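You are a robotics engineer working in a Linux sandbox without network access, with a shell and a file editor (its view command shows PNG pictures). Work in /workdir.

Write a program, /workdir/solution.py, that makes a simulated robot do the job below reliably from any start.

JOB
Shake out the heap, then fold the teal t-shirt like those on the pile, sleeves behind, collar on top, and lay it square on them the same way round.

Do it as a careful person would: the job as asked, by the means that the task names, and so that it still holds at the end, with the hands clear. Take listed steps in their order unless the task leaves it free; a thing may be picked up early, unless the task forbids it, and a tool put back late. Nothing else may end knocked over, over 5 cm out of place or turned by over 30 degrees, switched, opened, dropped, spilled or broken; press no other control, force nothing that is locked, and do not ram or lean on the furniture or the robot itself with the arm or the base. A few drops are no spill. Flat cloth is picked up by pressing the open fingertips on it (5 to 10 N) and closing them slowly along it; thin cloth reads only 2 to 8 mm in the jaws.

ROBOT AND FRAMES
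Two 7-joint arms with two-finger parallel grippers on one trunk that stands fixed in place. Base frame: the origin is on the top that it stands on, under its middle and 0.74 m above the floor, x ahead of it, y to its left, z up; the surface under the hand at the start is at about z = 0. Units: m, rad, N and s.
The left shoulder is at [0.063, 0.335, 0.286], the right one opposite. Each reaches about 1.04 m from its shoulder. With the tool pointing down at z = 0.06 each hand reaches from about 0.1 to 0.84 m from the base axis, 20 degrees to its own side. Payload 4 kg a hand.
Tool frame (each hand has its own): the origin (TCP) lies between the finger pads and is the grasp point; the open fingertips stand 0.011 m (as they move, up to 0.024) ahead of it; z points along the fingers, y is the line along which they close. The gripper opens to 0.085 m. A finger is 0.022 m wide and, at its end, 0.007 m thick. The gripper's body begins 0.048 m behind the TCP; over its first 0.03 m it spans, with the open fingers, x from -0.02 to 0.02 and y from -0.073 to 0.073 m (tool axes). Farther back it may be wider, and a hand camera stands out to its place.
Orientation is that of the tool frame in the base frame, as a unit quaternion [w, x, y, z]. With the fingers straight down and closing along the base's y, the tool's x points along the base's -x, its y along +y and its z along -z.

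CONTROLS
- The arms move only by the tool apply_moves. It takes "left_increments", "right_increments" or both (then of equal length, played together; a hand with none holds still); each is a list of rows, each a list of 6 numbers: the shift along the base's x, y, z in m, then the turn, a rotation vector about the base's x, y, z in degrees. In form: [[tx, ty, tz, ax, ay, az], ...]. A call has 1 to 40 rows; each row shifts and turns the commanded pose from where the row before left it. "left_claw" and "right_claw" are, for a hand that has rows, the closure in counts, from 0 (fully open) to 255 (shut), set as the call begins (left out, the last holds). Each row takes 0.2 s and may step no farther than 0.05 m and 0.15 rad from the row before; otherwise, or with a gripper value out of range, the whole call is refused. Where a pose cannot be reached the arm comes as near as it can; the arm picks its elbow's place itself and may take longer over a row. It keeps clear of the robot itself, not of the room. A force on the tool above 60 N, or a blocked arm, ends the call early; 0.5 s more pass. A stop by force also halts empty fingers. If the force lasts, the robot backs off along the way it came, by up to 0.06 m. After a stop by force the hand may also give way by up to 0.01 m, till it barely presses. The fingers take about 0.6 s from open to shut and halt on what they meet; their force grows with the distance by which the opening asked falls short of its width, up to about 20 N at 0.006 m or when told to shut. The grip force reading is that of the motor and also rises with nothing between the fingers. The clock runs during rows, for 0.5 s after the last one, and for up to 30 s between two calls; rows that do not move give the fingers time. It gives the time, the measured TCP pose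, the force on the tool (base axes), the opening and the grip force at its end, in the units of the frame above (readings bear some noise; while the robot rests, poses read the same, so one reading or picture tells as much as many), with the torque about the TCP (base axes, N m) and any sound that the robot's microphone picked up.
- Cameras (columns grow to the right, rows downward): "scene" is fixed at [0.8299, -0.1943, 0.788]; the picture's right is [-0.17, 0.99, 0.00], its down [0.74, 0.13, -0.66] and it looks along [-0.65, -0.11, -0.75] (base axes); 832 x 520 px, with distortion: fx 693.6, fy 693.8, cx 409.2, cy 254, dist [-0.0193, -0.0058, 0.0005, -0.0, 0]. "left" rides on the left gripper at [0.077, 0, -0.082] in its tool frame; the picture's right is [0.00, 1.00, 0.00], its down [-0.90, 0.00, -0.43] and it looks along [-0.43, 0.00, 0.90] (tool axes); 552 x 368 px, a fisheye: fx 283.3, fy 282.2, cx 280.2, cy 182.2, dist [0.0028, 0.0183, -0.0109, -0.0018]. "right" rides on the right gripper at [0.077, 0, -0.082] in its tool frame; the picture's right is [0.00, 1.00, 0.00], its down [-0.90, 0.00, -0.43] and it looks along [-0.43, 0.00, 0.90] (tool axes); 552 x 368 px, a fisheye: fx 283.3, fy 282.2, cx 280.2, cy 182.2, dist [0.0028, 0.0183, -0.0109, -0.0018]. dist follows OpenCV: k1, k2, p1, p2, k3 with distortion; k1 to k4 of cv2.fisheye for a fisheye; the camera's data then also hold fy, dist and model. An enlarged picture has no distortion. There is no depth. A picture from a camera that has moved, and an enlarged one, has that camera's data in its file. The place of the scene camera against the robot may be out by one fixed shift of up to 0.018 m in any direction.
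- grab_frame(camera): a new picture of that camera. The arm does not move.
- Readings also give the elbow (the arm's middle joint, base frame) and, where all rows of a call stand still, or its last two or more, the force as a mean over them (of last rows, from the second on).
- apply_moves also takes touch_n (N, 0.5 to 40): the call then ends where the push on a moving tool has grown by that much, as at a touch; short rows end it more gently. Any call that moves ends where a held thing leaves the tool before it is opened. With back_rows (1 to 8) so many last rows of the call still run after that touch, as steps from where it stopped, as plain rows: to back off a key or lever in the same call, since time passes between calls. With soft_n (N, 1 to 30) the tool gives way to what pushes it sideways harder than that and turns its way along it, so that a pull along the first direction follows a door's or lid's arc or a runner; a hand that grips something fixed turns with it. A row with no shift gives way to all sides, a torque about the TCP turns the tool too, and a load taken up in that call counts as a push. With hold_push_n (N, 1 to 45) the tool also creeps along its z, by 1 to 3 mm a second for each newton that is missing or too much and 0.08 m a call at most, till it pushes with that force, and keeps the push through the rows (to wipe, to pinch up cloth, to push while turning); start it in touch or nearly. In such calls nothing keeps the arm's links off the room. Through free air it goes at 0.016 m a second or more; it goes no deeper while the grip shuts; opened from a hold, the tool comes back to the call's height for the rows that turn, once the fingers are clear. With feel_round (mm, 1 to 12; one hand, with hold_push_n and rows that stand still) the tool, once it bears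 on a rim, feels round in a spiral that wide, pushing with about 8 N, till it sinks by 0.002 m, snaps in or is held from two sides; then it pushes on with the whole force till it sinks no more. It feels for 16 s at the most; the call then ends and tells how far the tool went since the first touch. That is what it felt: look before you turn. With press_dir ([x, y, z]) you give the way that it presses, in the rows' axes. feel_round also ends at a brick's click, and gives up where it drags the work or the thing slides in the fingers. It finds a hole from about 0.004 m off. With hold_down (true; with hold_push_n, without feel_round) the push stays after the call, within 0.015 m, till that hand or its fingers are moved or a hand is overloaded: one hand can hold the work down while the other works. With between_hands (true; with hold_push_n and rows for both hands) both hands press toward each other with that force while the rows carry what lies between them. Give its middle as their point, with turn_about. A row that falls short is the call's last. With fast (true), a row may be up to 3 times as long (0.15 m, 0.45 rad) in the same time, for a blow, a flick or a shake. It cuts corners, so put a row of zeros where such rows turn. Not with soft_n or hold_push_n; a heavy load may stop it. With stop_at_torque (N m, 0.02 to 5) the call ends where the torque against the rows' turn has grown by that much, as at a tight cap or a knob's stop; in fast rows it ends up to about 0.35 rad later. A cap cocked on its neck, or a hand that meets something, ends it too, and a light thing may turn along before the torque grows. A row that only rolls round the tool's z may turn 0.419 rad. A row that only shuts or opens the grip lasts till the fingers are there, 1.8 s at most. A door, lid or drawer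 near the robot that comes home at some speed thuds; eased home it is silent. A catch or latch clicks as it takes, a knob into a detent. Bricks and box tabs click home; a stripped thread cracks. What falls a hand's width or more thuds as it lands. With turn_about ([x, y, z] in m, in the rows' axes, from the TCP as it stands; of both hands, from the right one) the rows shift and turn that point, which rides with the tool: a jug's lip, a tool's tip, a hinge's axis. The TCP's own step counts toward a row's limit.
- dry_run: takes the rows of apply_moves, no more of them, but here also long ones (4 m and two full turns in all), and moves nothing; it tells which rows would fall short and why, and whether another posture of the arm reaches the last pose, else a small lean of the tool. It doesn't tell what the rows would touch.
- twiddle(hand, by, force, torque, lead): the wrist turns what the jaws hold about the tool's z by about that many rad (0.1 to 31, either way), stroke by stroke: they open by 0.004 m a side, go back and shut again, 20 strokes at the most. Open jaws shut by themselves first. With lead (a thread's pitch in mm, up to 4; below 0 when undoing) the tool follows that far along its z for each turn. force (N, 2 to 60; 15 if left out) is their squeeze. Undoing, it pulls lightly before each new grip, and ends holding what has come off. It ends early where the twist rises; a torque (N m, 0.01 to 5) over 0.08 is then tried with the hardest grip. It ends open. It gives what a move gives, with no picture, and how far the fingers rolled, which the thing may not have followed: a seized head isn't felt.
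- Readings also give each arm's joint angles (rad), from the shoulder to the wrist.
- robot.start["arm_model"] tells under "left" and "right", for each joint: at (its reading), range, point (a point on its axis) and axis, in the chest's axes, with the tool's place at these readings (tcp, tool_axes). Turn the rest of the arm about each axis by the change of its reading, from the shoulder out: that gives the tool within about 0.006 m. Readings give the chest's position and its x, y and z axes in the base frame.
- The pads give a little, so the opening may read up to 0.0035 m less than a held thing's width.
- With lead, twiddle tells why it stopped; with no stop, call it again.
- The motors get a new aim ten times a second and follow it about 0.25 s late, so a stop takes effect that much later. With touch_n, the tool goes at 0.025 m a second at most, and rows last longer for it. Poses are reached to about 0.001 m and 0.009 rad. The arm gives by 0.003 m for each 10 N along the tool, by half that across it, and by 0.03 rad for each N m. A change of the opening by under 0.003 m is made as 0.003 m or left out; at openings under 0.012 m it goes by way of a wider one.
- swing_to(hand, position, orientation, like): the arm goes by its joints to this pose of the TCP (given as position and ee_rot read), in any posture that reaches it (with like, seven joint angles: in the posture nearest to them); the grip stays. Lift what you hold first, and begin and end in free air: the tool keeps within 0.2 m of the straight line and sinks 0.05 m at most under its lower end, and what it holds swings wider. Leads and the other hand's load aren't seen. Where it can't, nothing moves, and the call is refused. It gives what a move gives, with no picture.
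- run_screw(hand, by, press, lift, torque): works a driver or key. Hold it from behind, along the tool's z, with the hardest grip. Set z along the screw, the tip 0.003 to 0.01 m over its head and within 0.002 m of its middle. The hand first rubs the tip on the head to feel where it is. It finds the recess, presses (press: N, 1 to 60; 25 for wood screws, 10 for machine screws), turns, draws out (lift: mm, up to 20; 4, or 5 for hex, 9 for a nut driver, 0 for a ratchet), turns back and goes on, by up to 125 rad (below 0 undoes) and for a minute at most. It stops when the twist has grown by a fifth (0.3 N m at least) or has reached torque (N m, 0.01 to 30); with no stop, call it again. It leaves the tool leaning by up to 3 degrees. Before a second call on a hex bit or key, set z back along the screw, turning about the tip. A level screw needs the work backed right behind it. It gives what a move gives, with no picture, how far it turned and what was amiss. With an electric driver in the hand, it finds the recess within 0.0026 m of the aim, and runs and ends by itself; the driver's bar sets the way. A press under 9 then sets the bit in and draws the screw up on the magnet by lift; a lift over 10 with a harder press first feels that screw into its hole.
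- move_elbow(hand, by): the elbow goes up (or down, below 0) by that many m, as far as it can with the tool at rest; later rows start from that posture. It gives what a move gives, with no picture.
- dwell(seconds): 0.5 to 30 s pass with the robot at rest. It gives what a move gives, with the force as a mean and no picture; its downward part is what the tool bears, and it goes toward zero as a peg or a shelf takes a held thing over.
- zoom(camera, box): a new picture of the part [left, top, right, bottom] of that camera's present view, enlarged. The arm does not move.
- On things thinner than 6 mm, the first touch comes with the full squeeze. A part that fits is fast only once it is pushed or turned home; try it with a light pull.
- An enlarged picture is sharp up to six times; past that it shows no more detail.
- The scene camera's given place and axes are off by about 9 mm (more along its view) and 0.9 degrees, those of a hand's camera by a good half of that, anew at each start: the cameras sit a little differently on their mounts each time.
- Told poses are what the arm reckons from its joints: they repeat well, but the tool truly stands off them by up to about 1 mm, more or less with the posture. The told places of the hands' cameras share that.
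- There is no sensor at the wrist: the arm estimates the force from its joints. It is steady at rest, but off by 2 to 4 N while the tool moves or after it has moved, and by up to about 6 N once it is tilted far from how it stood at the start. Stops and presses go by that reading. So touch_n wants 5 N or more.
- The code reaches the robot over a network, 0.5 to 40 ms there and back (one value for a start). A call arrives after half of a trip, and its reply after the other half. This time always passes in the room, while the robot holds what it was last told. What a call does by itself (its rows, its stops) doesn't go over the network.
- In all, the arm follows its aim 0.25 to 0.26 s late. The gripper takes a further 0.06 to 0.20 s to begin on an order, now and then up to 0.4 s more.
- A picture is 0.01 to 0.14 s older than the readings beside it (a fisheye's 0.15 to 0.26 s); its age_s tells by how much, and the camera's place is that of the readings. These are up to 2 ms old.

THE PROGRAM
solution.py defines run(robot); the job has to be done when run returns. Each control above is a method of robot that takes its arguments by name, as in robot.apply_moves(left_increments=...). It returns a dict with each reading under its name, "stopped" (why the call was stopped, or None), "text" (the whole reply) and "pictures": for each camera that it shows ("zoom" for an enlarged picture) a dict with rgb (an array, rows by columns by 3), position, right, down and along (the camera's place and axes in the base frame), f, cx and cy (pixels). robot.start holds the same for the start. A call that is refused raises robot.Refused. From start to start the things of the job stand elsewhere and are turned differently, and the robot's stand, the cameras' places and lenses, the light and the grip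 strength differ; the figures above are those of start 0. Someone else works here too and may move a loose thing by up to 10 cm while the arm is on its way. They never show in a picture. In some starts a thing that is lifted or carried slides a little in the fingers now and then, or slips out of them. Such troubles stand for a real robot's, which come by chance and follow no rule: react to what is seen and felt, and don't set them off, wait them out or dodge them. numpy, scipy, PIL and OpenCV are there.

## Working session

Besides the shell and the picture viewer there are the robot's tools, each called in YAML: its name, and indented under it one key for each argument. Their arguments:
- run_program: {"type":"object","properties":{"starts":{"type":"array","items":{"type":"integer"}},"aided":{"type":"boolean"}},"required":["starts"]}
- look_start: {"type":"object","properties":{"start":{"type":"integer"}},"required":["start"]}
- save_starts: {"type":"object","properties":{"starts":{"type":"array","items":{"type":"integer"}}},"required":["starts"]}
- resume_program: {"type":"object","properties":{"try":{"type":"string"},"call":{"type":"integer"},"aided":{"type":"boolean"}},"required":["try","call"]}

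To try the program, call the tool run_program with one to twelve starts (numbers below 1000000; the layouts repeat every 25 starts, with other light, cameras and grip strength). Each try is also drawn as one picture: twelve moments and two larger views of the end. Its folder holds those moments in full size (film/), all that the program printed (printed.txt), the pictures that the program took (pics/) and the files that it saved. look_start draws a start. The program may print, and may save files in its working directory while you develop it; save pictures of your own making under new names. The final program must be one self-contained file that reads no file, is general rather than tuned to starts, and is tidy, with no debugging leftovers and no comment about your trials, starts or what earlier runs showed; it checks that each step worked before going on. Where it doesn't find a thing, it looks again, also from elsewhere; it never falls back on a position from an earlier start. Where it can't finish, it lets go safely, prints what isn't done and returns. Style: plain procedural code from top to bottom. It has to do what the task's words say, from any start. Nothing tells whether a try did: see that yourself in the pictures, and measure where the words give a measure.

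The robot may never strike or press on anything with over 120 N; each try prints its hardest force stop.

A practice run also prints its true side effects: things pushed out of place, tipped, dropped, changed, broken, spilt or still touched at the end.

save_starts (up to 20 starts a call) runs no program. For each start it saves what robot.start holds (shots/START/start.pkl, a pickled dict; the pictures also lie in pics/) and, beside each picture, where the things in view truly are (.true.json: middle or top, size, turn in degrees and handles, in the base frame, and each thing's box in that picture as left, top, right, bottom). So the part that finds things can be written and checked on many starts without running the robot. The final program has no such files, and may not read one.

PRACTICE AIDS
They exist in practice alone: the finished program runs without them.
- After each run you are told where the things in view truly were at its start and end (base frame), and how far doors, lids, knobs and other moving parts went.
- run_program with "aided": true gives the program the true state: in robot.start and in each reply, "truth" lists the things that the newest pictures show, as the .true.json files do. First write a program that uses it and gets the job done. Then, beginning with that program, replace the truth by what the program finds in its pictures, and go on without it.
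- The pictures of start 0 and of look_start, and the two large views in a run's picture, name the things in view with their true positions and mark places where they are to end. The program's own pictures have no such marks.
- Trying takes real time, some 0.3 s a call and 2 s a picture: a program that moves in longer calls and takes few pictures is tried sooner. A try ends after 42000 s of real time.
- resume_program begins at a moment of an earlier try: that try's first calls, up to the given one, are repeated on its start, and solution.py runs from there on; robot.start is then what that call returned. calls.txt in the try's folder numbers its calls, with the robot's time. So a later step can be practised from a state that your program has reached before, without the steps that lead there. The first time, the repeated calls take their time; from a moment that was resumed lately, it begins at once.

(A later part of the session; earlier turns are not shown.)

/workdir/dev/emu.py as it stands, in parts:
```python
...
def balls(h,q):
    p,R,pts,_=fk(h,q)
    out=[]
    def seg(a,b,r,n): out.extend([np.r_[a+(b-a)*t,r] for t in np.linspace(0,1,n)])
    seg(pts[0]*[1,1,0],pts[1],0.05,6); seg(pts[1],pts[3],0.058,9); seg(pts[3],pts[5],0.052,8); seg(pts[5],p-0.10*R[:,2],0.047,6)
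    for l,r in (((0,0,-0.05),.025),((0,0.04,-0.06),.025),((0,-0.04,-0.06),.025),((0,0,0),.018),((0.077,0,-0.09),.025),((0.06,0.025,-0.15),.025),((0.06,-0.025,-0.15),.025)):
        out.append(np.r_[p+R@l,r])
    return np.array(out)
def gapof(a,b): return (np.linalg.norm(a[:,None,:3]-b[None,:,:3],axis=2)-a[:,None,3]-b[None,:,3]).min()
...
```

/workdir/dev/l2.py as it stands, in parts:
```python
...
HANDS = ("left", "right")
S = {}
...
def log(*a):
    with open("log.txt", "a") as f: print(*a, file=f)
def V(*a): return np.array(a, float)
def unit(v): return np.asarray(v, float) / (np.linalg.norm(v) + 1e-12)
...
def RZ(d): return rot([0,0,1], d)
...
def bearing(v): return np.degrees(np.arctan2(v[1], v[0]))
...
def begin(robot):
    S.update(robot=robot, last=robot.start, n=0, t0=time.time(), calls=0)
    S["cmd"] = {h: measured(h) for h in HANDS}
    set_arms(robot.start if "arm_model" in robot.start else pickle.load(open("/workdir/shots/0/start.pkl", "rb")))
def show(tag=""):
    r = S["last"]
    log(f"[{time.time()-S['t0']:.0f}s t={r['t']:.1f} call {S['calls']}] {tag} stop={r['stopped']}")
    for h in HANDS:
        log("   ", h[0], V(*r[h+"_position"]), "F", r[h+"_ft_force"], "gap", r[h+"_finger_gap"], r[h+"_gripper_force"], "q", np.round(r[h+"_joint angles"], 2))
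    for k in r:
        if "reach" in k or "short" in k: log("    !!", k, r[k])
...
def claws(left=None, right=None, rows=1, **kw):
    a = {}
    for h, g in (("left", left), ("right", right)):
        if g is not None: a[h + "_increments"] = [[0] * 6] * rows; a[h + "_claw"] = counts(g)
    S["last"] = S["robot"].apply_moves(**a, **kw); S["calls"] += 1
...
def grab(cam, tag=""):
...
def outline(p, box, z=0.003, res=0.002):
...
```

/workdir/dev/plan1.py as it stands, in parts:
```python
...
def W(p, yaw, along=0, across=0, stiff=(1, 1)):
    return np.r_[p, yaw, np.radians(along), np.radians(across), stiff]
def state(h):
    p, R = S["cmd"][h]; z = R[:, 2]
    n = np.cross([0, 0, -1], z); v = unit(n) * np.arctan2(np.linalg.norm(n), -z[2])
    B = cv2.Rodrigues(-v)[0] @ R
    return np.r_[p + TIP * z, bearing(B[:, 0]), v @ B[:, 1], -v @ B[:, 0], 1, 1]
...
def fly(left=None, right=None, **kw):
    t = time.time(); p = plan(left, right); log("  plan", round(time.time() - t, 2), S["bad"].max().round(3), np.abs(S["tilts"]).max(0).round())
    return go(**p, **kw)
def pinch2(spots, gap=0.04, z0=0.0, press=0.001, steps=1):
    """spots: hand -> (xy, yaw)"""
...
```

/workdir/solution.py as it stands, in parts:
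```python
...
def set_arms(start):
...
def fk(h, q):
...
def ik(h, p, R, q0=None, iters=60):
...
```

```bash
cd /workdir; cat dev/plan1.py; cat dev/e4.py; cat dev/mont.py; cat runs/007_start0/calls.txt
```

```text
from scipy.optimize import minimize
TIP = 0.024
HAND_BALLS = np.array([[0, 0, 0, .02], [0, .04, -.06, .025], [0, -.04, -.06, .025], [0, 0, -.11, .045], [0, 0, -.16, .047], [0, 0, -.21, .047], [0, 0, -.26, .05],
                       [.077, 0, -.09, .025], [.06, .025, -.15, .025], [.06, -.025, -.15, .025]])
def lean(yaw, t):
    """tool orientation; t = lean of the fingers along the grip line and across it, in rad"""
    c, s = np.cos(np.radians(yaw)), np.sin(np.radians(yaw)); o = np.zeros_like(c)
    x, y = np.stack([c, s, o], -1), np.stack([s, -c, o], -1)
    base = np.stack([x, y, np.stack([o, o, o - 1], -1)], -1)
    v = t[..., :1] * y - t[..., 1:] * x
    return Rot.from_rotvec(v.reshape(-1, 3)).as_matrix().reshape(v.shape + (3,)) @ base
def body(h, tip, R):
    m = S["arm"][h]; P = m["point"]
    a, b, c = np.linalg.norm(P[3] - P[1]), np.linalg.norm(P[5] - P[3]), np.linalg.norm(m["tcp"] - P[5])
    s = V(P[0][0], P[0][1], P[1][2]); z = R[..., 2]; tcp = tip - TIP * z
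    w = tcp - c * z; u = w - s; d = np.linalg.norm(u, axis=-1, keepdims=True); u = u / d
    up = V(0, 0, 1) - u * u[..., 2:]; up /= np.linalg.norm(up, axis=-1, keepdims=True)
    cos = np.clip((a * a + d * d - b * b) / (2 * a * d), -1, 0.999)
    e = s + a * (cos * u + np.sqrt(1 - cos ** 2) * up)
    f = (w - e) / np.linalg.norm(w - e, axis=-1, keepdims=True)
    over = lambda v: np.maximum(v, 0) ** 2
    d = d[..., 0]
    strain = over(d - (a + b - 0.02)) + over(0.265 - d) + over(0.13 - d * np.hypot(u[..., 0], u[..., 1])) * 0.2 + 0.05 * over(np.arccos(np.clip((f * z).sum(-1), -1, 1)) - 1.9)
    t1, t2 = np.linspace(0, 1, 7)[:, None], np.linspace(0.2, 1, 5)[:, None]
    foot = np.broadcast_to(s * [1, 1, 0] + np.outer([0.04, 0.12, 0.2], [0, 0, 1]), w.shape[:-1] + (3, 3))
    pts = np.concatenate([foot, s + t1 * (e - s)[..., None, :], e[..., None, :] + t2 * (w - e)[..., None, :], tcp[..., None, :] + HAND_BALLS[:, :3] @ np.swapaxes(R, -1, -2)], -2)
    return pts, strain
RADII = np.r_[[0.05] * 3, [0.058] * 7, [0.052] * 5, HAND_BALLS[:, 3]]
def trouble(tips, Rs):
    pts = {}; bad = 0
    for h in HANDS:
        pts[h], strain = body(h, tips[h], Rs[h]); p = pts[h]
        bad = bad + strain + (np.maximum(RADII + 0.075 - np.hypot(p[..., 0] + 0.01, p[..., 1]), 0) ** 2).sum(-1)
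        bad = bad + (np.maximum(RADII + 0.03 - (p[..., 0] + 0.25), 0) ** 2).sum(-1)
        own = np.linalg.norm(p[..., 15:, None, :] - p[..., None, :7, :], axis=-1) - RADII[15:, None] - RADII[:7]
        bad = bad + (np.maximum(0.02 - own, 0) ** 2).sum((-1, -2))
    g = np.linalg.norm(pts["left"][..., :, None, :] - pts["right"][..., None, :, :], axis=-1) - RADII[:, None] - RADII
    return bad + (np.maximum(0.035 - g, 0) ** 2).sum((-1, -2))
def W(p, yaw, along=0, across=0, stiff=(1, 1)):
    return np.r_[p, yaw, np.radians(along), np.radians(across), stiff]
def state(h):
    p, R = S["cmd"][h]; z = R[:, 2]
    n = np.cross([0, 0, -1], z); v = unit(n) * np.arctan2(np.linalg.norm(n), -z[2])
    B = cv2.Rodrigues(-v)[0] @ R
    return np.r_[p + TIP * z, bearing(B[:, 0]), v @ B[:, 1], -v @ B[:, 0], 1, 1]
def plan(left=None, right=None):
    given = {h: np.atleast_2d(w) for h, w in (("left", left), ("right", right)) if w is not None}
    n = max(len(w) for w in given.values()); ways = {}
    for h in HANDS:
        now = state(h); w = given.get(h, now[None])
        w = np.vstack([now, w, np.repeat(w[-1:], n - len(w), 0)]); w[0, 4:] = w[1, 4:]
        w[1:, 3] -= 360 * np.round((w[1, 3] - w[0, 3]) / 360); ways[h] = w
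    s = [0]
    for i in range(n):
        k = int(np.ceil(max(np.linalg.norm(w[i + 1, :3] - w[i, :3]) for w in ways.values()) / 0.12 + 1e-6))
        s += list(i + np.arange(1, k + 1) / k)
    for h in HANDS:
        ways[h][:, 6:] = 1 / ways[h][:, 6:]; ways[h][0, 6:] = np.maximum(ways[h][0, 6:], 0.2)
        ways[h] = np.stack([np.interp(s, np.arange(n + 1), c) for c in ways[h].T], 1)[1:]
    Wt = np.stack([ways[h] for h in HANDS], 1); t0 = np.stack([state(h)[4:6] for h in HANDS])
    free = np.array([h in given for h in HANDS], float)[:, None]
    probes = np.vstack([np.zeros(4), 1e-4 * np.eye(4)]).reshape(5, 1, 2, 2)
    def bad(t): return trouble({h: Wt[:, i, :3] for i, h in enumerate(HANDS)}, {h: lean(Wt[:, i, 3], t[..., i, :]) for i, h in enumerate(HANDS)})
    def cost(x):
        t = x.reshape(-1, 2, 2); b = 2000 * bad(t + probes)
        dt = np.diff(np.concatenate([t0[None], t]), axis=0); e = t - Wt[..., 4:6]
        g = ((b[1:] - b[0]).T / 1e-4).reshape(-1, 2, 2) + 2 * e / Wt[..., 6:] + 4 * dt; g[:-1] -= 4 * dt[1:]
        return b[0].sum() + (e * e / Wt[..., 6:]).sum() + 2 * (dt * dt).sum(), (g * free).ravel()
    t = minimize(cost, (np.where(free, 0.5 * (Wt[..., 4:6] + t0), t0)).ravel(), jac=True, method="L-BFGS-B", options=dict(maxiter=80, ftol=1e-5)).x.reshape(-1, 2, 2)
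    out = {}
    for i, h in enumerate(HANDS):
        if h in given: out[h] = [(p - TIP * R[:, 2], R) for p, R in zip(Wt[:, i, :3], lean(Wt[:, i, 3], t[:, i]))]
    S["tilts"] = np.degrees(t).reshape(-1, 4); S["bad"] = np.sqrt(bad(t))
    return out
def fly(left=None, right=None, **kw):
    t = time.time(); p = plan(left, right); log("  plan", round(time.time() - t, 2), S["bad"].max().round(3), np.abs(S["tilts"]).max(0).round())
    return go(**p, **kw)
def pinch2(spots, gap=0.04, z0=0.0, press=0.001, steps=1):
    """spots: hand -> (xy, yaw)"""
    p = plan(**{h: [W([*xy, z0 + 0.07], yaw, stiff=(3, 30)), W([*xy, z0 + 0.012], yaw, stiff=(3, 1000))] for h, (xy, yaw) in spots.items()})
    log("  pinch tilts", S["tilts"][-1], S["bad"].max())
    go(**p, **{h + "_claw": counts(gap) for h in spots})
    def at(xy, R, up, g): return V(xy[0], xy[1], z0 + up + 0.011 * abs(R[2, 0])) - tip_ahead(g) * R[:, 2], R
    go(**{h: at(xy, S["cmd"][h][1], -press, gap) for h, (xy, _) in spots.items()}, speed=0.04); show("pressed")
    for g in np.linspace(gap, 0, steps + 1)[1:]:
        go(**{h: at(xy, S["cmd"][h][1], -press, g) for h, (xy, _) in spots.items()}, **{h + "_claw": counts(g) for h in spots}); show("closing")
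def run(robot):
    begin(robot)
    st = int(os.getcwd().split("start")[-1])
    arc = {0: 0.21, 1: 0.17, 4: 0.21, 5: 0.24}[st]
    swing("right", [0.38, -0.55, 0.3], tool(-90, 20, 90)); show("swing r")
    swing("left", [0.27, -0.2, 0.2], tool(-90)); show("swing l")
    go(left=([0.255, -0.222, 0.028], None), speed=0.2); claws(left=0); show("shut")
    go(left=[([0.36, -0.25, 0.45], tool(-65, 35)), ([0.38, -0.27, 0.9], tool(-62, 92))]); show("lift")
    go(left=[([0.38, -0.27, 0.82], None), ([0.38, 0.02, 0.60], tool(-50, 50))]); show("trail")
    c = outline(grab("right", "tip"), (0.12, 0.6, -0.6, -0.1), z=0.008); grab("scene")
    i = np.argmin(c[:, 1]); near = c[np.linalg.norm(c - c[i], axis=1) < 0.06]
    d = unit(near.mean(0) - c[i]); g = c[i] + 0.022 * d; log("tip", c[i], d)
    pinch({"right": (g, tool(bearing(-d)))}, gap=0.065, press=0.0)
    yl, yr = -0.10, -0.82
    go(left=[([0.45, -0.05, 0.58], tool(-60, 55)), ([0.5, yl, 0.56], tool(-70, 60, -45)), ([0.66, yl, 0.52], tool(-70, 60, -40))],
       right=[([0.42, -0.5, 0.3], tool(-90, 10, -30)), ([0.5, yr, 0.56], tool(-90, 60, -40)), ([0.66, yr, 0.52], tool(-90, 60, -35))]); show("stretch")
    grab("scene"); grab("left")
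    go(left=[([0.66, yl, 0.25], tool(-80, 35, -35)), ([0.5, yl, 0.1], tool(-90, 10, -40)), ([0.25, yl, 0.1], tool(-90)), ([0.135, yl, 0.2], None), ([0.15, yl, 0.04], None)],
       right=[([0.66, yr, 0.25], tool(-90, 35, -35)), ([0.5, yr, 0.1], tool(-90, 10, -40)), ([0.25, yr, 0.1], tool(-90)), ([0.135, yr, 0.2], None), ([0.15, yr + 0.1, 0.05], None)]); show("laid")
    claws(0.05, 0.05)
    go(left=[([0.17, yl, 0.15], None), ([0.35, 0.12, 0.3], None)], right=[([0.15, yr + 0.1, 0.15], None), ([0.37, -0.38, 0.5], tool(0, 4))], right_claw=0, speed=0.5, turn=1.4); show("look")
    c = outline(grab("right", "diag"), (0.05, 0.65, -0.8, -0.035))
    i = np.argmin(np.linalg.norm(c - S["T"]["neck"][:2], axis=1)); n = len(c); spots = {}
    for h, sg in (("left", 1), ("right", -1)):
        j = i + sg * int(arc / 0.002); t = unit(c[(j + 12) % n] - c[(j - 12) % n]); inw = V(-t[1], t[0])
        spots[h] = (c[j % n] + 0.012 * inw, tool(bearing(t * sg))); log(h, spots[h][0], bearing(t * sg))
    go(**{h: (V(*xy, 0.12), R) for h, (xy, R) in spots.items()}, speed=0.5, turn=1.4); grab("left"); grab("right")
    pinch(spots, gap=0.045)
    w = np.linalg.norm(spots["left"][0] - spots["right"][0]); log("w", w)
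    yc = -0.34
    def both(x, z, tilt):
        return ([x, yc + w / 2, z], tool(90, tilt, -30)), ([x, yc - w / 2, z], tool(-90, tilt, -10))
    def way(*pts, **kw):
        b = [both(*p) for p in pts]
        return go(left=[x[0] for x in b], right=[x[1] for x in b], **kw)
    go(**{h: (V(*xy, 0.2), R) for h, (xy, R) in spots.items()}); show("up")
    way((0.42, 0.66, 60)); show("hang"); grab("scene", "hang"); grab("left"); grab("right")
    way((0.22, 0.65, 55)); show("back"); grab("scene", "hang")
    zt = 0.36
    way((0.56, zt, 25), speed=0.2); show("turn"); grab("scene", "turn")
    way((0.52, zt - 0.01, 25), (0.22, 0.035, 0), speed=0.2); show("laid"); grab("scene", "laid")
    claws(0.04, 0.04)
    go(left=[(S["cmd"]["left"][0] + [0, 0, 0.1], None), ([0.35, 0.12, 0.3], None)], right=[(S["cmd"]["right"][0] + [0, 0, 0.1], None), ([0.37, -0.38, 0.5], tool(0, 4))], speed=0.5, turn=1.4); show("look")
    claws(right=0.085)
    grab("right", "z")
import sys
from PIL import Image, ImageDraw
import os
# usage: mont.py cols width files...
cols=int(sys.argv[1]); w=int(sys.argv[2]); fs=sys.argv[3:]
ims=[Image.open(f).convert('RGB') for f in fs]
h=max(int(w*i.height/i.width) for i in ims)
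W=Image.new('RGB',(cols*w,((len(ims)+cols-1)//cols)*h))
for n,(i,f) in enumerate(zip(ims,fs)):
    j=i.resize((w,int(w*i.height/i.width)),Image.LANCZOS)
    ImageDraw.Draw(j).text((3,3),os.path.basename(f),fill=(255,255,0))
    W.paste(j,(n%cols*w,n//cols*h))
W.save('/workdir/pics/m.png')
1 5.7 s swing_to
2 12.4 s swing_to
3 14.1 s apply_moves
4 16.4 s apply_moves
5 21.0 s apply_moves
6 23.9 s apply_moves
7 23.9 s grab_frame
8 23.9 s grab_frame
9 26.6 s apply_moves
10 27.5 s apply_moves
11 28.7 s apply_moves
12 34.4 s apply_moves
13 34.4 s grab_frame
14 34.4 s grab_frame
15 40.3 s apply_moves
16 41.4 s apply_moves
17 44.3 s apply_moves
18 44.3 s grab_frame
19 47.5 s apply_moves
20 47.5 s grab_frame
21 47.5 s grab_frame
22 48.6 s apply_moves
23 49.5 s apply_moves
24 50.8 s apply_moves
25 52.4 s apply_moves
26 56.8 s apply_moves
27 56.8 s grab_frame
28 56.9 s grab_frame
29 56.9 s grab_frame
30 58.6 s apply_moves
31 58.6 s grab_frame
32 60.9 s apply_moves
33 60.9 s grab_frame
34 62.0 s apply_moves
35 62.0 s grab_frame
36 63.1 s apply_moves
37 63.8 s apply_moves
38 64.9 s apply_moves
39 64.9 s grab_frame
```

View /workdir/start0/pics/000_scene.png

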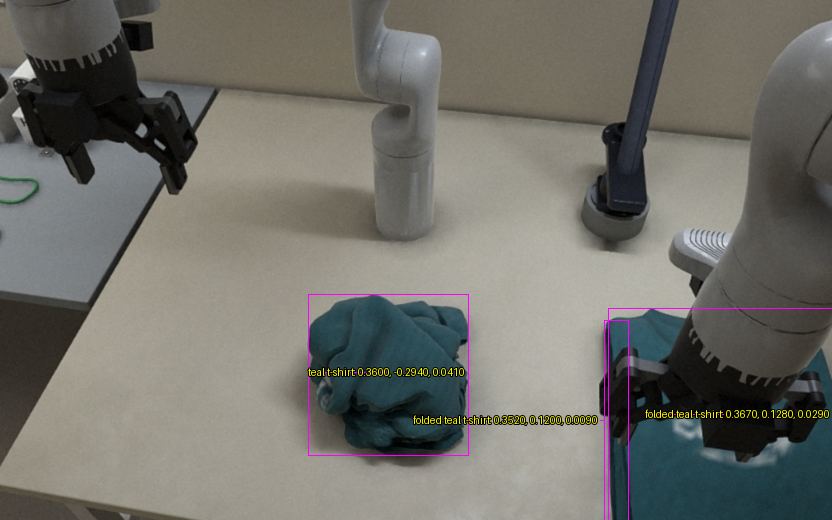

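```bash
cd /workdir; ls runs/007_start0 runs/007_start0/film; cat runs/007_start0/log.txt | tail -60; cat shots/0/pics/000_scene.true.json
```

```text
runs/007_start0:
calls.txt
film
film.png
log.txt
p001_right_tip.pkl
p001_right_tip.png
p002_scene_.pkl
p002_scene_.png
p003_scene_.pkl
p003_scene_.png
p004_left_.pkl
p004_left_.png
p005_right_diag.pkl
p005_right_diag.png
p006_left_.pkl
p006_left_.png
p007_right_.pkl
p007_right_.png
p008_scene_hang.pkl
p008_scene_hang.png
p009_left_.pkl
p009_left_.png
p010_right_.pkl
p010_right_.png
p011_scene_hang.pkl
p011_scene_hang.png
p012_scene_turn.pkl
p012_scene_turn.png
p013_scene_laid.pkl
p013_scene_laid.png
p014_right_z.pkl
p014_right_z.png
pics
printed.txt
solution.py

runs/007_start0/film:
00_0s.png
01_6s.png
02_21s.png
03_24s.png
04_34s.png
05_34s.png
06_48s.png
07_57s.png
08_57s.png
09_59s.png
10_62s.png
11_65s.png
[753s t=44.3 call 17] look stop=None
    l [0.349 0.119 0.301] F [-0.2, -2.7, -0.4] gap 0.0496 0.0 q [ 1.11  0.14  0.57  1.74 -0.08  1.28  1.04]
    r [ 0.369 -0.381  0.5  ] F [-1.1, -0.9, 0.6] gap 0.0851 0.2 q [-0.38 -0.01 -0.2   1.25 -0.01  1.83  0.18]
    T diag [[0.169, -0.746, 0.027], [0.352, -0.538, 0.015], [0.147, -0.09, 0.025], [0.497, -0.609, 0.012]] [0.379, -0.255, 0.002] 0.55 0.065
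left [ 0.213 -0.152] 152.44527176790533
right [ 0.46  -0.431] -75.36956226764661
    T  [[0.169, -0.746, 0.027], [0.352, -0.538, 0.015], [0.147, -0.09, 0.025], [0.497, -0.609, 0.012]] [0.379, -0.255, 0.002] 0.55 0.065
    T  [[0.169, -0.746, 0.027], [0.352, -0.538, 0.015], [0.147, -0.09, 0.025], [0.497, -0.609, 0.012]] [0.379, -0.255, 0.002] 0.55 0.065
[894s t=49.5 call 23] pressed stop=None
    l [ 0.214 -0.153  0.023] F [0.4, -0.8, 7.5] gap 0.0461 0.6 q [ 1.27  0.81  0.03  1.64 -0.04  0.69  2.4 ]
    r [ 0.46  -0.432  0.024] F [-1.9, 0.0, 10.6] gap 0.0461 1.5 q [-0.28  0.69 -0.05  1.97  0.08  0.49 -1.14]
[931s t=50.8 call 24] closing stop=None
    l [ 0.214 -0.154  0.026] F [1.1, -3.1, 3.3] gap 0.0045 3.9 q [ 1.28  0.81  0.03  1.64 -0.04  0.69  2.4 ]
    r [ 0.46  -0.432  0.026] F [-1.4, 0.5, 8.5] gap 0.0035 20.0 q [-0.3   0.68 -0.06  1.97  0.07  0.5  -1.13]
w 0.37299621052573667
[979s t=52.4 call 25] up stop=None
    l [ 0.213 -0.152  0.201] F [1.2, -1.1, -2.1] gap 0.0045 3.8 q [ 1.28  0.55  0.03  1.46 -0.02  1.13  2.38]
    r [ 0.46  -0.431  0.201] F [-3.0, -0.2, 0.9] gap 0.0035 20.0 q [-0.31  0.36 -0.07  1.78  0.02  1.   -1.09]
[1078s t=56.8 call 26] SHORT stop=None
    l [ 0.4   -0.154  0.615] F [-0.1, -2.4, 0.8] gap 0.0045 3.6 q [ 0.56  0.52 -1.51  1.01  1.49  1.64  3.05]
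    r [ 0.421 -0.523  0.64 ] F [0.0, 1.2, -0.7] gap 0.0032 19.4 q [-0.56 -0.28  0.24  1.46 -0.52  1.14 -0.73]
    !! left hand out of reach, approached as far as the arm can row 11 (row 11: joint 7 at its end (1 is at the shoulder); short by 0.027 m and 0.087 rad)
[1078s t=56.8 call 26] hang stop=None
    l [ 0.4   -0.154  0.615] F [-0.1, -2.4, 0.8] gap 0.0045 3.6 q [ 0.56  0.52 -1.51  1.01  1.49  1.64  3.05]
    r [ 0.421 -0.523  0.64 ] F [0.0, 1.2, -0.7] gap 0.0032 19.4 q [-0.56 -0.28  0.24  1.46 -0.52  1.14 -0.73]
    !! left hand out of reach, approached as far as the arm can row 11 (row 11: joint 7 at its end (1 is at the shoulder); short by 0.027 m and 0.087 rad)
    T hang [[0.417, -0.625, 0.03], [0.409, -0.199, 0.002], [0.488, -0.129, 0.457], [0.494, -0.575, 0.503]] [0.477, -0.338, 0.616] 0.11 0.641
    T  [[0.416, -0.623, 0.03], [0.41, -0.199, 0.002], [0.488, -0.129, 0.457], [0.495, -0.575, 0.503]] [0.476, -0.338, 0.614] 0.11 0.641
    T  [[0.415, -0.622, 0.029], [0.41, -0.199, 0.002], [0.488, -0.129, 0.457], [0.495, -0.575, 0.503]] [0.476, -0.338, 0.614] 0.11 0.641
[1116s t=58.6 call 30] back stop=None
    l [ 0.219 -0.153  0.651] F [0.1, -3.4, -1.3] gap 0.0045 3.6 q [ 1.02  0.39 -1.34  0.94  1.46  1.87  3.02]
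    r [ 0.219 -0.526  0.65 ] F [-0.4, 0.1, 0.3] gap 0.0032 19.6 q [-0.53 -0.52  0.6   1.41 -0.47  1.54 -0.56]
    T hang [[0.158, -0.597, 0.041], [0.168, -0.156, 0.04], [0.291, -0.142, 0.486], [0.254, -0.588, 0.498]] [0.282, -0.342, 0.644] 0.15 0.668
[1157s t=60.9 call 32] SHORT stop=None
    l [ 0.395 -0.153  0.5  ] F [0.4, -4.9, -1.4] gap 0.0045 3.5 q [ 0.52  0.82 -1.9   1.13  1.66  1.9   3.06]
    r [ 0.405 -0.525  0.492] F [-1.7, 0.7, -0.1] gap 0.0032 19.9 q [-0.59 -0.22  0.16  1.68 -0.35  1.12 -0.75]
    !! left hand out of reach, approached as far as the arm can row 7 (row 7: joint 7 at its end (1 is at the shoulder); short by 0.011 m and 0.017 rad)
[1157s t=60.9 call 32] turn stop=None
    l [ 0.395 -0.153  0.5  ] F [0.4, -4.9, -1.4] gap 0.0045 3.5 q [ 0.52  0.82 -1.9   1.13  1.66  1.9   3.06]
    r [ 0.405 -0.525  0.492] F [-1.7, 0.7, -0.1] gap 0.0032 19.9 q [-0.59 -0.22  0.16  1.68 -0.35  1.12 -0.75]
    !! left hand out of reach, approached as far as the arm can row 7 (row 7: joint 7 at its end (1 is at the shoulder); short by 0.011 m and 0.017 rad)
    T turn [[0.28, -0.596, 0.004], [0.26, -0.164, 0.002], [0.473, -0.134, 0.337], [0.386, -0.585, 0.328]] [0.46, -0.341, 0.485] 0.28 0.51
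[1172s t=62.0 call 34] SHORT stop=None
    l [ 0.408 -0.152  0.483] F [-0.4, -3.3, -1.2] gap 0.0045 3.9 q [ 0.49  0.85 -1.9   1.15  1.65  1.88  3.05]
    r [ 0.439 -0.525  0.449] F [-1.3, 0.6, -0.2] gap 0.0032 19.3 q [-0.57 -0.13  0.09  1.7  -0.3   1.03 -0.83]
    !! left hand out of reach, approached as far as the arm can row 2 (row 2: joint 7 at its end (1 is at the shoulder); short by 0.038 m and 0.052 rad)
[1172s t=62.0 call 34] laid stop=None
    l [ 0.408 -0.152  0.483] F [-0.4, -3.3, -1.2] gap 0.0045 3.9 q [ 0.49  0.85 -1.9   1.15  1.65  1.88  3.05]
    r [ 0.439 -0.525  0.449] F [-1.3, 0.6, -0.2] gap 0.0032 19.3 q [-0.57 -0.13  0.09  1.7  -0.3   1.03 -0.83]
    !! left hand out of reach, approached as far as the arm can row 2 (row 2: joint 7 at its end (1 is at the shoulder); short by 0.038 m and 0.052 rad)
    T laid [[0.297, -0.597, 0.004], [0.26, -0.164, 0.002], [0.489, -0.137, 0.322], [0.414, -0.589, 0.287]] [0.48, -0.339, 0.464] 0.3 0.493
[1192s t=63.8 call 37] SHORT stop=None
    l [ 0.408 -0.152  0.484] F [-0.2, -2.1, 0.0] gap 0.0403 0.0 q [ 0.49  0.85 -1.9   1.15  1.65  1.88  3.06]
    r [ 0.438 -0.526  0.498] F [-2.7, 0.3, -0.6] gap 0.0403 0.0 q [-0.57 -0.12  0.09  1.53 -0.27  1.19 -0.88]
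    !! left hand out of reach, approached as far as the arm can row 1 (row 1: joint 7 at its end (1 is at the shoulder); short by 0.048 m and 0.0 rad)
[1192s t=63.8 call 37] look stop=None
    l [ 0.408 -0.152  0.484] F [-0.2, -2.1, 0.0] gap 0.0403 0.0 q [ 0.49  0.85 -1.9   1.15  1.65  1.88  3.06]
    r [ 0.438 -0.526  0.498] F [-2.7, 0.3, -0.6] gap 0.0403 0.0 q [-0.57 -0.12  0.09  1.53 -0.27  1.19 -0.88]
    !! left hand out of reach, approached as far as the arm can row 1 (row 1: joint 7 at its end (1 is at the shoulder); short by 0.048 m and 0.0 rad)
    T z [[0.304, -0.597, 0.004], [0.26, -0.164, 0.002], [0.489, -0.135, 0.007], [0.415, -0.592, 0.01]] [0.343, -0.334, 0.006] 0.32 0.078
{"time_s": 0.0, "things": [{"name": "teal t-shirt", "centre": [0.36, -0.294, 0.041], "corners": [[0.445, -0.359, 0.058], [0.424, -0.193, 0.008], [0.231, -0.219, 0.009], [0.289, -0.397, 0.009]], "top_z": 0.131, "own_corners": [[0.347, -0.199, 0.009], [0.382, -0.302, 0.001], [0.253, -0.208, 0.008], [0.424, -0.218, 0.001]], "lies_open": 0.12, "neck": [0.325, -0.4, 0.004], "box": [308, 294, 468, 455]}, {"name": "folded teal t-shirt", "centre": [0.367, 0.128, 0.029], "size": [0.286, 0.372, 0.02], "yaw": 93.0, "tilt": 0, "foot_top_z": [0.02, 0.039], "box": [608, 308, 839, 523]}, {"name": "folded teal t-shirt", "centre": [0.352, 0.12, 0.009], "size": [0.286, 0.372, 0.02], "yaw": 90.0, "tilt": 0, "foot_top_z": [-0.004, 0.022], "box": [604, 320, 628, 523]}]}
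```

```bash
cd /workdir; python3 dev/mont.py 3 620 runs/007_start0/p005_right_diag.png runs/007_start4/p005_right_diag.png runs/007_start5/p005_right_diag.png runs/007_start0/p011_scene_hang.png start0/pics/000_left.png runs/007_start0/p006_left_.png
```

```text
(no output)
```

View /workdir/pics/m.png

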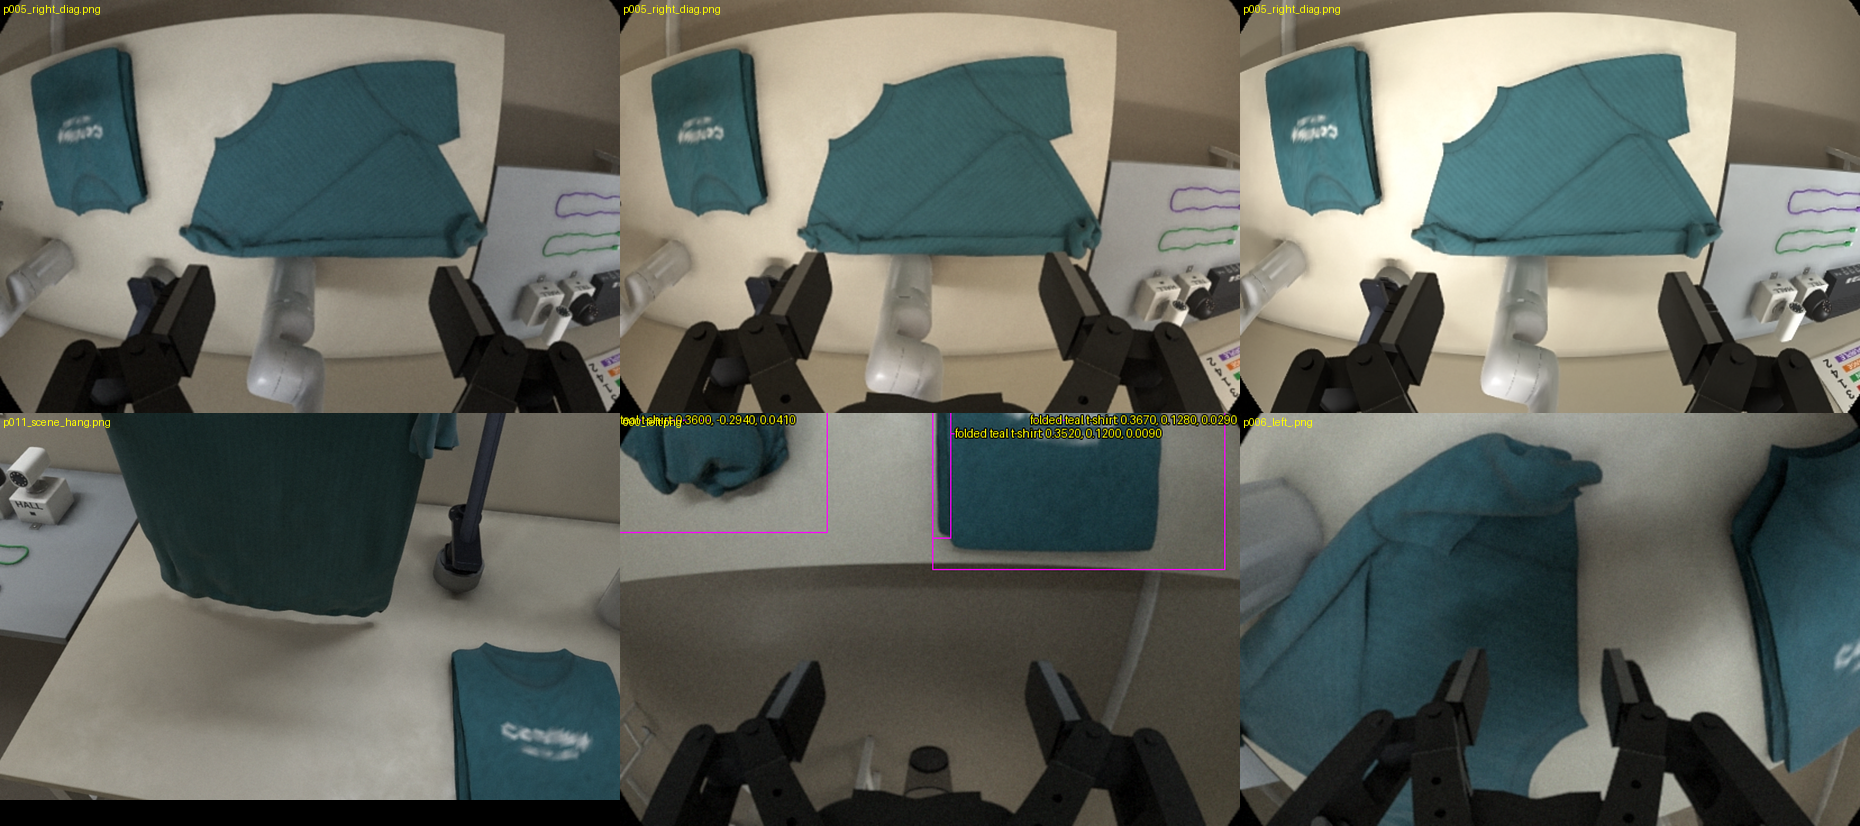

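```bash
cd /workdir; cat > dev/e5.py <<'EOF'
def run(robot):
    begin(robot)
    st = int(os.getcwd().split("start")[-1].split("_")[0])
    arc = {0: 0.19, 4: 0.15, 5: 0.23}[st]
    log(os.getcwd(), time.ctime())
    c = outline(grab("right", "diag"), (0.05, 0.65, -0.8, -0.035))
    i = np.argmin(np.linalg.norm(c - S["T"]["neck"][:2], axis=1)); n = len(c); spots = {}
    for h, sg in (("left", 1), ("right", -1)):
        j = i + sg * int(arc / 0.002); t = unit(c[(j + 12) % n] - c[(j - 12) % n]); inw = V(-t[1], t[0])
        spots[h] = (c[j % n] + 0.010 * inw, bearing(-t)); log(h, spots[h])
    fly(**{h: W([*xy, 0.1], yaw) for h, (xy, yaw) in spots.items()}, speed=0.5, turn=1.6)
    pinch2(spots, gap=0.04)
    w = np.linalg.norm(spots["left"][0] - spots["right"][0]); log("w", w)
    yc = -0.40
    def way(*pts, **kw):
        return fly(left=[W([x, yc + w / 2, z], -90, stiff=(1, s)) for x, z, s in pts], right=[W([x, yc - w / 2, z], -90, stiff=(1, s)) for x, z, s in pts], **kw)
    fly(**{h: [W([*xy, 0.2], yaw), W([0.33, yc + (w / 2 if h == "left" else -w / 2), 0.62], -90), W([0.23, yc + (w / 2 if h == "left" else -w / 2), 0.63], -90)] for h, (xy, yaw) in spots.items()}, speed=0.35, turn=1.0); show("hang")
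    grab("scene", "hang"); grab("left")
    way((0.55, 0.305, 1), speed=0.22); show("turn"); grab("scene", "turn")
    way((0.545, 0.29, 1), (0.30, 0.06, 3), (0.235, 0.006, 30), speed=0.2); show("laid"); grab("scene", "laid")
    claws(0.035, 0.035)
    a, b = state("left")[:3], state("right")[:3]
    fly(left=[W(a + [0, 0, 0.08], -90), W([0.35, 0.05, 0.35], -45)], right=[W(b + [0, 0, 0.08], -90), W([0.37, -0.38, 0.476], 0)], speed=0.5, turn=1.6); show("look")
    c = outline(grab("right", "z"), (0.05, 0.65, -0.8, -0.035)); grab("scene", "z")
    nk = V(*S["T"]["neck"][:2]); y = nk[1] + 0.143
    e = c[np.abs(c[:, 1] - y) < 0.003]; xf = e[:, 0].max(); xs = e[:, 0].min()
    hem = np.mean([p[0] for p in S["T"]["own_corners"][:2]]); log("fold", xf, "shoulder", xs, "hem", hem, "neck points", c[:, 0].min())
    xs = hem + 0.02; xf = xf - 0.025
    spots = {"right": (V(xs, y), 0), "left": (V(xf, y), 0)}
    fly(**{h: W([*xy, 0.12], yaw) for h, (xy, yaw) in spots.items()}, speed=0.5, turn=1.6)
    pinch2(spots, gap=0.04, z0=0.002, steps=1)
    P = S["TP"]; C = V(*P["centre"][:2]); yaw = P["yaw"] - 90; ex = RZ(yaw)[:2, 0]; ey = RZ(yaw)[:2, 1]; top = 0.039
    off = {"left": 0.186 - 0.025, "right": 0.186 - 0.025 - (xf - xs)}
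    def on(h, u, z, s=1): return W([*(C + off[h] * ex + u * ey), top + z], yaw, stiff=(1, s))
    fly(**{h: [W([*(xy + [0, -0.05]), 0.2], 0), W([*(xy + [0, 0.0]), 0.52], 0)] for h, (xy, _) in spots.items()}, speed=0.25); show("lifted"); grab("scene", "side"); grab("left"); grab("right")
    fly(**{h: [on(h, 0.06, 0.49)] for h in HANDS}, speed=0.25); show("over"); grab("scene", "over")
    fly(**{h: [on(h, -0.15, 0.275)] for h in HANDS}, speed=0.18); show("turn"); grab("scene", "turn")
    fly(**{h: [on(h, -0.14, 0.25), on(h, 0.08, 0.06, 3), on(h, 0.135, 0.014, 30)] for h in HANDS}, speed=0.18); show("laid"); grab("scene", "laid")
    claws(0.03, 0.03)
    a, b = state("left")[:3], state("right")[:3]
    fly(left=[W(a + [0, 0.01, 0.08], yaw), W([0.5, 0.25, 0.3], 0), W([0.37, 0.13, 0.45], 0)], right=[W(b + [0, 0.01, 0.08], yaw), W([0.3, -0.05, 0.2], 0), W([0.37, -0.25, 0.25], 0)], speed=0.4, turn=1.2); show("look")
    claws(0.085, 0.085)
    grab("left", "end"); grab("right", "end"); grab("scene", "end")
    log(time.ctime())
EOF
cat dev/l2.py dev/e5.py > solution.py; cat dev/emu.py; diff <(cat dev/l1.py dev/plan1.py) dev/l2.py && echo same
```

```text
from l2 import *
def balls(h,q):
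    p,R,pts,_=fk(h,q)
    out=[]
    def seg(a,b,r,n): out.extend([np.r_[a+(b-a)*t,r] for t in np.linspace(0,1,n)])
    seg(pts[0]*[1,1,0],pts[1],0.05,6); seg(pts[1],pts[3],0.058,9); seg(pts[3],pts[5],0.052,8); seg(pts[5],p-0.10*R[:,2],0.047,6)
    for l,r in (((0,0,-0.05),.025),((0,0.04,-0.06),.025),((0,-0.04,-0.06),.025),((0,0,0),.018),((0.077,0,-0.09),.025),((0.06,0.025,-0.15),.025),((0.06,-0.025,-0.15),.025)):
        out.append(np.r_[p+R@l,r])
    return np.array(out)
def gapof(a,b): return (np.linalg.norm(a[:,None,:3]-b[None,:,:3],axis=2)-a[:,None,3]-b[None,:,3]).min()
def follow(ways,q=None,verbose=True):
    if q is None: q={h:ik(h,V(*w[0][0]),w[0][1])[0] for h,w in ways.items()}
    S['cmd']={h:(V(*w[0][0]),w[0][1]) for h,w in ways.items()}
    n=len(ways['left']); worst=9; err=0; mx={h:np.zeros(7) for h in HANDS}
    for i in range(n):
        rows,ends=rows_for({h:[w[i]] for h,w in ways.items()},0.25,0.7,False)
        for k in range(len(rows['left'])):
            for h in HANDS:
                p,R=S['cmd'][h]; r=V(*rows[h][k]); p=p+r[:3]; R=cv2.Rodrigues(np.radians(r[3:]))[0]@R; S['cmd'][h]=(p,R)
                q[h],e=ik(h,p,R,q[h],12); err=max(err,e); mx[h]=np.maximum(mx[h],np.abs(q[h]))
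            g=gapof(balls('left',q['left']),balls('right',q['right'])); worst=min(worst,g)
        if verbose: print('  ',i,'gap %.3f err %.3f'%(g,err),np.round(q['left'],1),np.round(q['right'],1))
    return round(worst,3),round(err,3),{h:np.round(v,1) for h,v in mx.items()}
set_arms(pickle.load(open('/workdir/shots/0/start.pkl','rb')))
same
```

```bash
cd /workdir; cat > dev/mock.py <<'EOF'
import sys, os, pickle, importlib.util, numpy as np, cv2
from scipy.spatial.transform import Rotation as Rot
sys.path.insert(0,'/workdir/dev')
import emu
class Robot:
    class Refused(Exception): pass
    def __init__(s, start=0, q=None, pics=None):
        s.start=pickle.load(open(f'/workdir/shots/{start}/start.pkl','rb')); emu.set_arms(s.start)
        s.q={h:np.array(q[h] if q else s.start[h+'_joint angles'],float) for h in emu.HANDS}
        s.cmd={h:emu.fk(h,s.q[h])[:2] for h in emu.HANDS}; s.t=0; s.gap={h:0.085 for h in emu.HANDS}; s.pics=pics; s.n=0
        if q: s.start={**s.start,**s.read()}
    def read(s):
        r={'t':s.t,'stopped':None,'text':'','pictures':{}}
        for h in emu.HANDS:
            p,R=emu.fk(h,s.q[h])[:2]; q=Rot.from_matrix(R).as_quat()
            r.update({h+'_position':list(p),h+'_ee_rot':[q[3],*q[:3]],h+'_ft_force':[0,0,0],h+'_finger_gap':s.gap[h],h+'_gripper_force':0,h+'_joint angles':list(s.q[h])})
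        return r
    def apply_moves(s,**k):
        n=max(len(k.get(h+'_increments',[])) for h in emu.HANDS); assert 1<=n<=40
        worst=9; err=0; mx={h:np.zeros(7) for h in emu.HANDS}; f=3 if k.get('fast') else 1
        for h in emu.HANDS:
            if h+'_claw' in k: assert h+'_increments' in k; s.gap[h]=max(0.004,0.085*(1-k[h+'_claw']/255))
        for i in range(n):
            for h in emu.HANDS:
                if h+'_increments' not in k: continue
                r=np.array(k[h+'_increments'][i],float); assert np.linalg.norm(r[:3])<=0.05*f+1e-6 and np.radians(np.linalg.norm(r[3:]))<=0.15*f+1e-6,r
                p,R=s.cmd[h]; s.cmd[h]=(p+r[:3],cv2.Rodrigues(np.radians(r[3:]))[0]@R)
                s.q[h],e=emu.ik(h,*s.cmd[h],s.q[h],12); err=max(err,e); mx[h]=np.maximum(mx[h],np.abs(s.q[h]))
            worst=min(worst,emu.gapof(emu.balls('left',s.q['left']),emu.balls('right',s.q['right'])))
        s.t+=0.2*n+0.5; s.n+=1
        print(f'{s.n:3d} t={s.t:5.1f} rows {n:2d} gap {worst:.3f} err {err:.3f}',*[np.round(s.cmd[h][0],2) for h in emu.HANDS],*[np.round(mx[h],1) for h in emu.HANDS],'<<<<' if worst<0.02 or err>0.004 else '')
        return s.read()
    def swing_to(s,hand,position,orientation,like=None):
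        o=orientation; s.cmd[hand]=(np.array(position),Rot.from_quat([*o[1:],o[0]]).as_matrix())
        s.q[hand],e=emu.ik(hand,*s.cmd[hand],like); s.t+=4; s.n+=1; print(s.n,'swing',hand,np.round(position,2),round(e,3),np.round(s.q[hand],1))
        return s.read()
    def dwell(s,seconds): s.t+=seconds; return s.read()
    def grab_frame(s,camera):
        r=s.read(); p,t=s.pics(s,camera); r['pictures']={camera:p}; r['truth']=t; return r
def load(path='/workdir/solution.py'):
    sp=importlib.util.spec_from_file_location('sol',path); m=importlib.util.module_from_spec(sp); sp.loader.exec_module(m); return m
EOF
cat > dev/m5.py <<'EOF'
from mock import *
os.makedirs('/tmp/m_start'+sys.argv[1],exist_ok=True); os.chdir('/tmp/m_start'+sys.argv[1]); open('log.txt','w')
m=load()
P=pickle.load(open(f'/workdir/runs/007_start{sys.argv[1]}/p005_right_diag.pkl','rb'))
k=[0]
def pics(s,cam):
    k[0]+=1
    if k[0]>1:
        for t in P[1]:
            if t['name']=='teal t-shirt': t['neck']=[0.22,-0.40,0]; t['own_corners'][0][0]=t['own_corners'][1][0]=0.28
        m.outline=lambda *a,**k: np.array([[0.21,-0.257],[0.55,-0.257]])
    return P
r=Robot(0,{'left':[1.11,0.14,0.57,1.74,-0.08,1.28,1.04],'right':[-0.38,-0.01,-0.2,1.25,-0.01,1.83,0.18]},pics)
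m.run(r)
os.system('grep -E "plan|tilts|^w|^left|^right" log.txt')
EOF
cd dev; python3 m5.py 0; python3 m5.py 4 | grep -E "<<<<|^w"
```

```text
left (array([ 0.233, -0.159]), np.float64(-25.555299463554988))
right (array([ 0.456, -0.412]), np.float64(-73.0240107562245))
  plan 0.01 0.0 [0. 0. 2. 0.]
  pinch tilts [ 0.009  0.     0.188 -0.   ] 0.0
w 0.3378090134531011
  plan 0.07 0.002 [37. 15. 21. 17.]
  plan 0.03 0.001 [27. 12. 11.  9.]
  plan 0.03 0.001 [14. 11.  1.  1.]
  plan 0.02 0.0 [1. 0. 0. 0.]
  plan 0.03 0.0 [6. 7. 0. 0.]
  pinch tilts [ 9.532  0.093 -1.053 -0.003] 0.002818487328110328
  plan 0.04 0.002 [26. 32.  9.  3.]
  plan 0.07 0.001 [21. 23. 10. 18.]
  plan 0.01 0.0 [6. 4. 5. 9.]
  plan 0.03 0.0 [1. 1. 1. 2.]
  plan 0.02 0.001 [1. 2. 1. 4.]
  1 t=  1.5 rows  5 gap 0.107 err 0.000 [ 0.23 -0.16  0.12] [ 0.46 -0.41  0.12] [1.4 0.7 0.5 1.8 0.3 1.2 0.8] [0.4 0.5 0.2 1.9 0.  1.7 1.1] 
  2 t=  2.4 rows  2 gap 0.108 err 0.000 [ 0.23 -0.16  0.04] [ 0.46 -0.41  0.04] [1.4 0.8 0.3 1.6 0.3 0.9 0.6] [0.2 0.6 0.  2.  0.  0.6 1.1] 
  3 t=  3.3 rows  2 gap 0.112 err 0.000 [ 0.23 -0.16  0.02] [ 0.46 -0.41  0.02] [1.4 0.8 0.2 1.6 0.3 0.7 0.6] [0.2 0.7 0.  2.  0.  0.5 1.1] 
  4 t=  4.0 rows  1 gap 0.112 err 0.000 [ 0.23 -0.16  0.02] [ 0.46 -0.41  0.02] [1.3 0.8 0.2 1.6 0.2 0.7 0.6] [0.2 0.7 0.  2.  0.  0.5 1.1] 
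  5 t=  7.1 rows 13 gap 0.103 err 0.000 [ 0.22 -0.22  0.65] [ 0.22 -0.56  0.65] [1.4 0.8 0.2 1.6 0.2 1.8 0.7] [0.6 0.6 0.2 2.  0.1 1.9 1.1] 
  6 t= 10.0 rows 12 gap 0.125 err 0.000 [ 0.55 -0.22  0.33] [ 0.55 -0.57  0.33] [1.3 0.9 0.  0.5 0.1 1.7 0.7] [0.6 0.5 0.2 1.1 0.1 1.9 1.1] 
  7 t= 12.9 rows 12 gap 0.084 err 0.000 [ 0.23 -0.23  0.03] [ 0.23 -0.57  0.03] [1.3 0.9 0.  1.3 0.  1.5 0.7] [0.9 0.5 0.  2.3 0.  1.5 1.1] 
  8 t= 13.6 rows  1 gap 0.084 err 0.000 [ 0.23 -0.23  0.03] [ 0.23 -0.57  0.03] [1.3 0.9 0.  1.3 0.  0.9 0.3] [0.9 0.5 0.  2.3 0.  0.2 0.6] 
  9 t= 15.5 rows  7 gap 0.085 err 0.000 [0.35 0.05 0.37] [ 0.37 -0.38  0.5 ] [1.3 0.9 0.2 1.5 0.  1.5 0.3] [1.  0.4 0.3 2.3 0.  1.9 0.6] 
 10 t= 17.2 rows  6 gap 0.055 err 0.000 [ 0.52 -0.25  0.14] [ 0.3  -0.26  0.14] [0.9 1.1 0.2 1.4 0.2 1.5 0.9] [0.4 0.2 0.4 2.3 0.1 1.8 0.4] 
 11 t= 18.3 rows  3 gap 0.029 err 0.000 [ 0.52 -0.26  0.04] [ 0.3  -0.26  0.04] [1.  1.3 0.2 0.5 0.1 1.4 0.9] [0.2 0.5 0.3 2.5 0.3 0.5 0.6] 
 12 t= 19.2 rows  2 gap 0.029 err 0.000 [ 0.52 -0.26  0.02] [ 0.3  -0.26  0.02] [1.  1.3 0.2 0.5 0.  1.3 1. ] [0.2 0.6 0.1 2.5 0.3 0.2 0.6] 
 13 t= 19.9 rows  1 gap 0.030 err 0.000 [ 0.52 -0.26  0.03] [ 0.3  -0.26  0.03] [1.  1.3 0.1 0.5 0.  1.3 1. ] [0.2 0.5 0.1 2.5 0.3 0.2 0.6] 
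 14 t= 22.8 rows 12 gap 0.036 err 0.000 [ 0.52 -0.24  0.54] [ 0.3  -0.26  0.54] [1.  1.3 0.1 0.5 0.  1.4 1. ] [0.2 0.5 0.3 2.5 0.3 1.9 0.6] 
 15 t= 25.3 rows 10 gap 0.054 err 0.000 [0.52 0.2  0.55] [0.3  0.18 0.55] [0.9 0.6 0.  0.7 0.1 1.9 0.9] [1.1 0.5 0.5 1.2 0.2 1.9 1.1] 
 16 t= 27.8 rows 10 gap 0.054 err 0.000 [ 0.53 -0.01  0.34] [ 0.31 -0.03  0.34] [0.6 0.7 0.  0.8 0.1 1.9 0.7] [1.1 0.5 0.2 1.6 0.1 1.8 1.1] 
 17 t= 30.7 rows 12 gap 0.036 err 0.000 [0.52 0.27 0.08] [0.3  0.26 0.08] [0.6 0.7 0.  1.8 0.  1.6 0.7] [1.2 1.  0.1 1.6 0.  1.3 1.1] 
 18 t= 31.4 rows  1 gap 0.037 err 0.000 [0.52 0.27 0.08] [0.3  0.26 0.08] [0.1 0.6 0.  1.8 0.  0.7 0.2] [1.2 1.  0.  1.  0.  1.1 1.1] 
 19 t= 33.7 rows  9 gap 0.036 err 0.000 [0.37 0.13 0.47] [ 0.37 -0.25  0.27] [0.5 0.6 0.1 1.7 0.  1.8 0.6] [1.2 0.9 0.2 1.9 0.  1.2 1.1] 
 20 t= 34.4 rows  1 gap 0.267 err 0.000 [0.37 0.13 0.47] [ 0.37 -0.25  0.27] [0.5 0.2 0.1 1.1 0.  1.8 0.6] [0.4 0.1 0.2 1.9 0.  1.2 0.2] 
w 0.2652404852464315
```

resume_program:
  try: "007_start0"
  call: 17
  aided: true

```text
start 0: the program ran to its end; ended at 96 s after 36 calls; force stops 0; side effects: none; picture: runs/008_start0/film.png
truly, at the start (base frame, m): teal t-shirt middle [0.36, -0.294, 0.041], its own corners (two of the hem, then the upper outer ends) [[0.347, -0.199, 0.009], [0.382, -0.302, 0.001], [0.253, -0.208, 0.008], [0.424, -0.218, 0.001]], the middle of its top edge [0.325, -0.4, 0.004], 12% lying open; folded teal t-shirt middle [0.367, 0.128, 0.029], turned 93.0 degrees; folded teal t-shirt middle [0.352, 0.12, 0.009], turned 90.0 degrees
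truly, at the end (base frame, m): teal t-shirt middle [0.457, 0.135, 0.055], its own corners (two of the hem, then the upper outer ends) [[0.481, 0.193, 0.041], [0.468, 0.09, 0.062], [0.37, 0.092, 0.054], [0.389, 0.164, 0.04]], the middle of its top edge [0.241, 0.127, 0.041], 28% lying open; folded teal t-shirt middle [0.367, 0.128, 0.029], turned 93.0 degrees
```

resume_program:
  try: "007_start5"
  call: 17
  aided: true

```text
start 5: the program ran to its end; ended at 98 s after 36 calls; force stops 0; side effects: none; picture: runs/009_start5/film.png
truly, at the start (base frame, m): teal t-shirt middle [0.36, -0.294, 0.041], its own corners (two of the hem, then the upper outer ends) [[0.347, -0.199, 0.009], [0.382, -0.302, 0.001], [0.253, -0.208, 0.008], [0.424, -0.218, 0.001]], the middle of its top edge [0.325, -0.4, 0.004], 12% lying open; folded teal t-shirt middle [0.37, 0.116, 0.029], turned 91.0 degrees; folded teal t-shirt middle [0.353, 0.112, 0.009], turned 88.0 degrees
truly, at the end (base frame, m): teal t-shirt middle [0.407, 0.125, 0.052], its own corners (two of the hem, then the upper outer ends) [[0.256, 0.117, 0.041], [0.247, 0.183, 0.05], [0.375, 0.077, 0.05], [0.367, 0.163, 0.042]], the middle of its top edge [0.246, 0.127, 0.048], 26% lying open; folded teal t-shirt middle [0.37, 0.116, 0.029], turned 91.0 degrees; folded teal t-shirt middle [0.353, 0.112, 0.009], turned 88.0 degrees
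```

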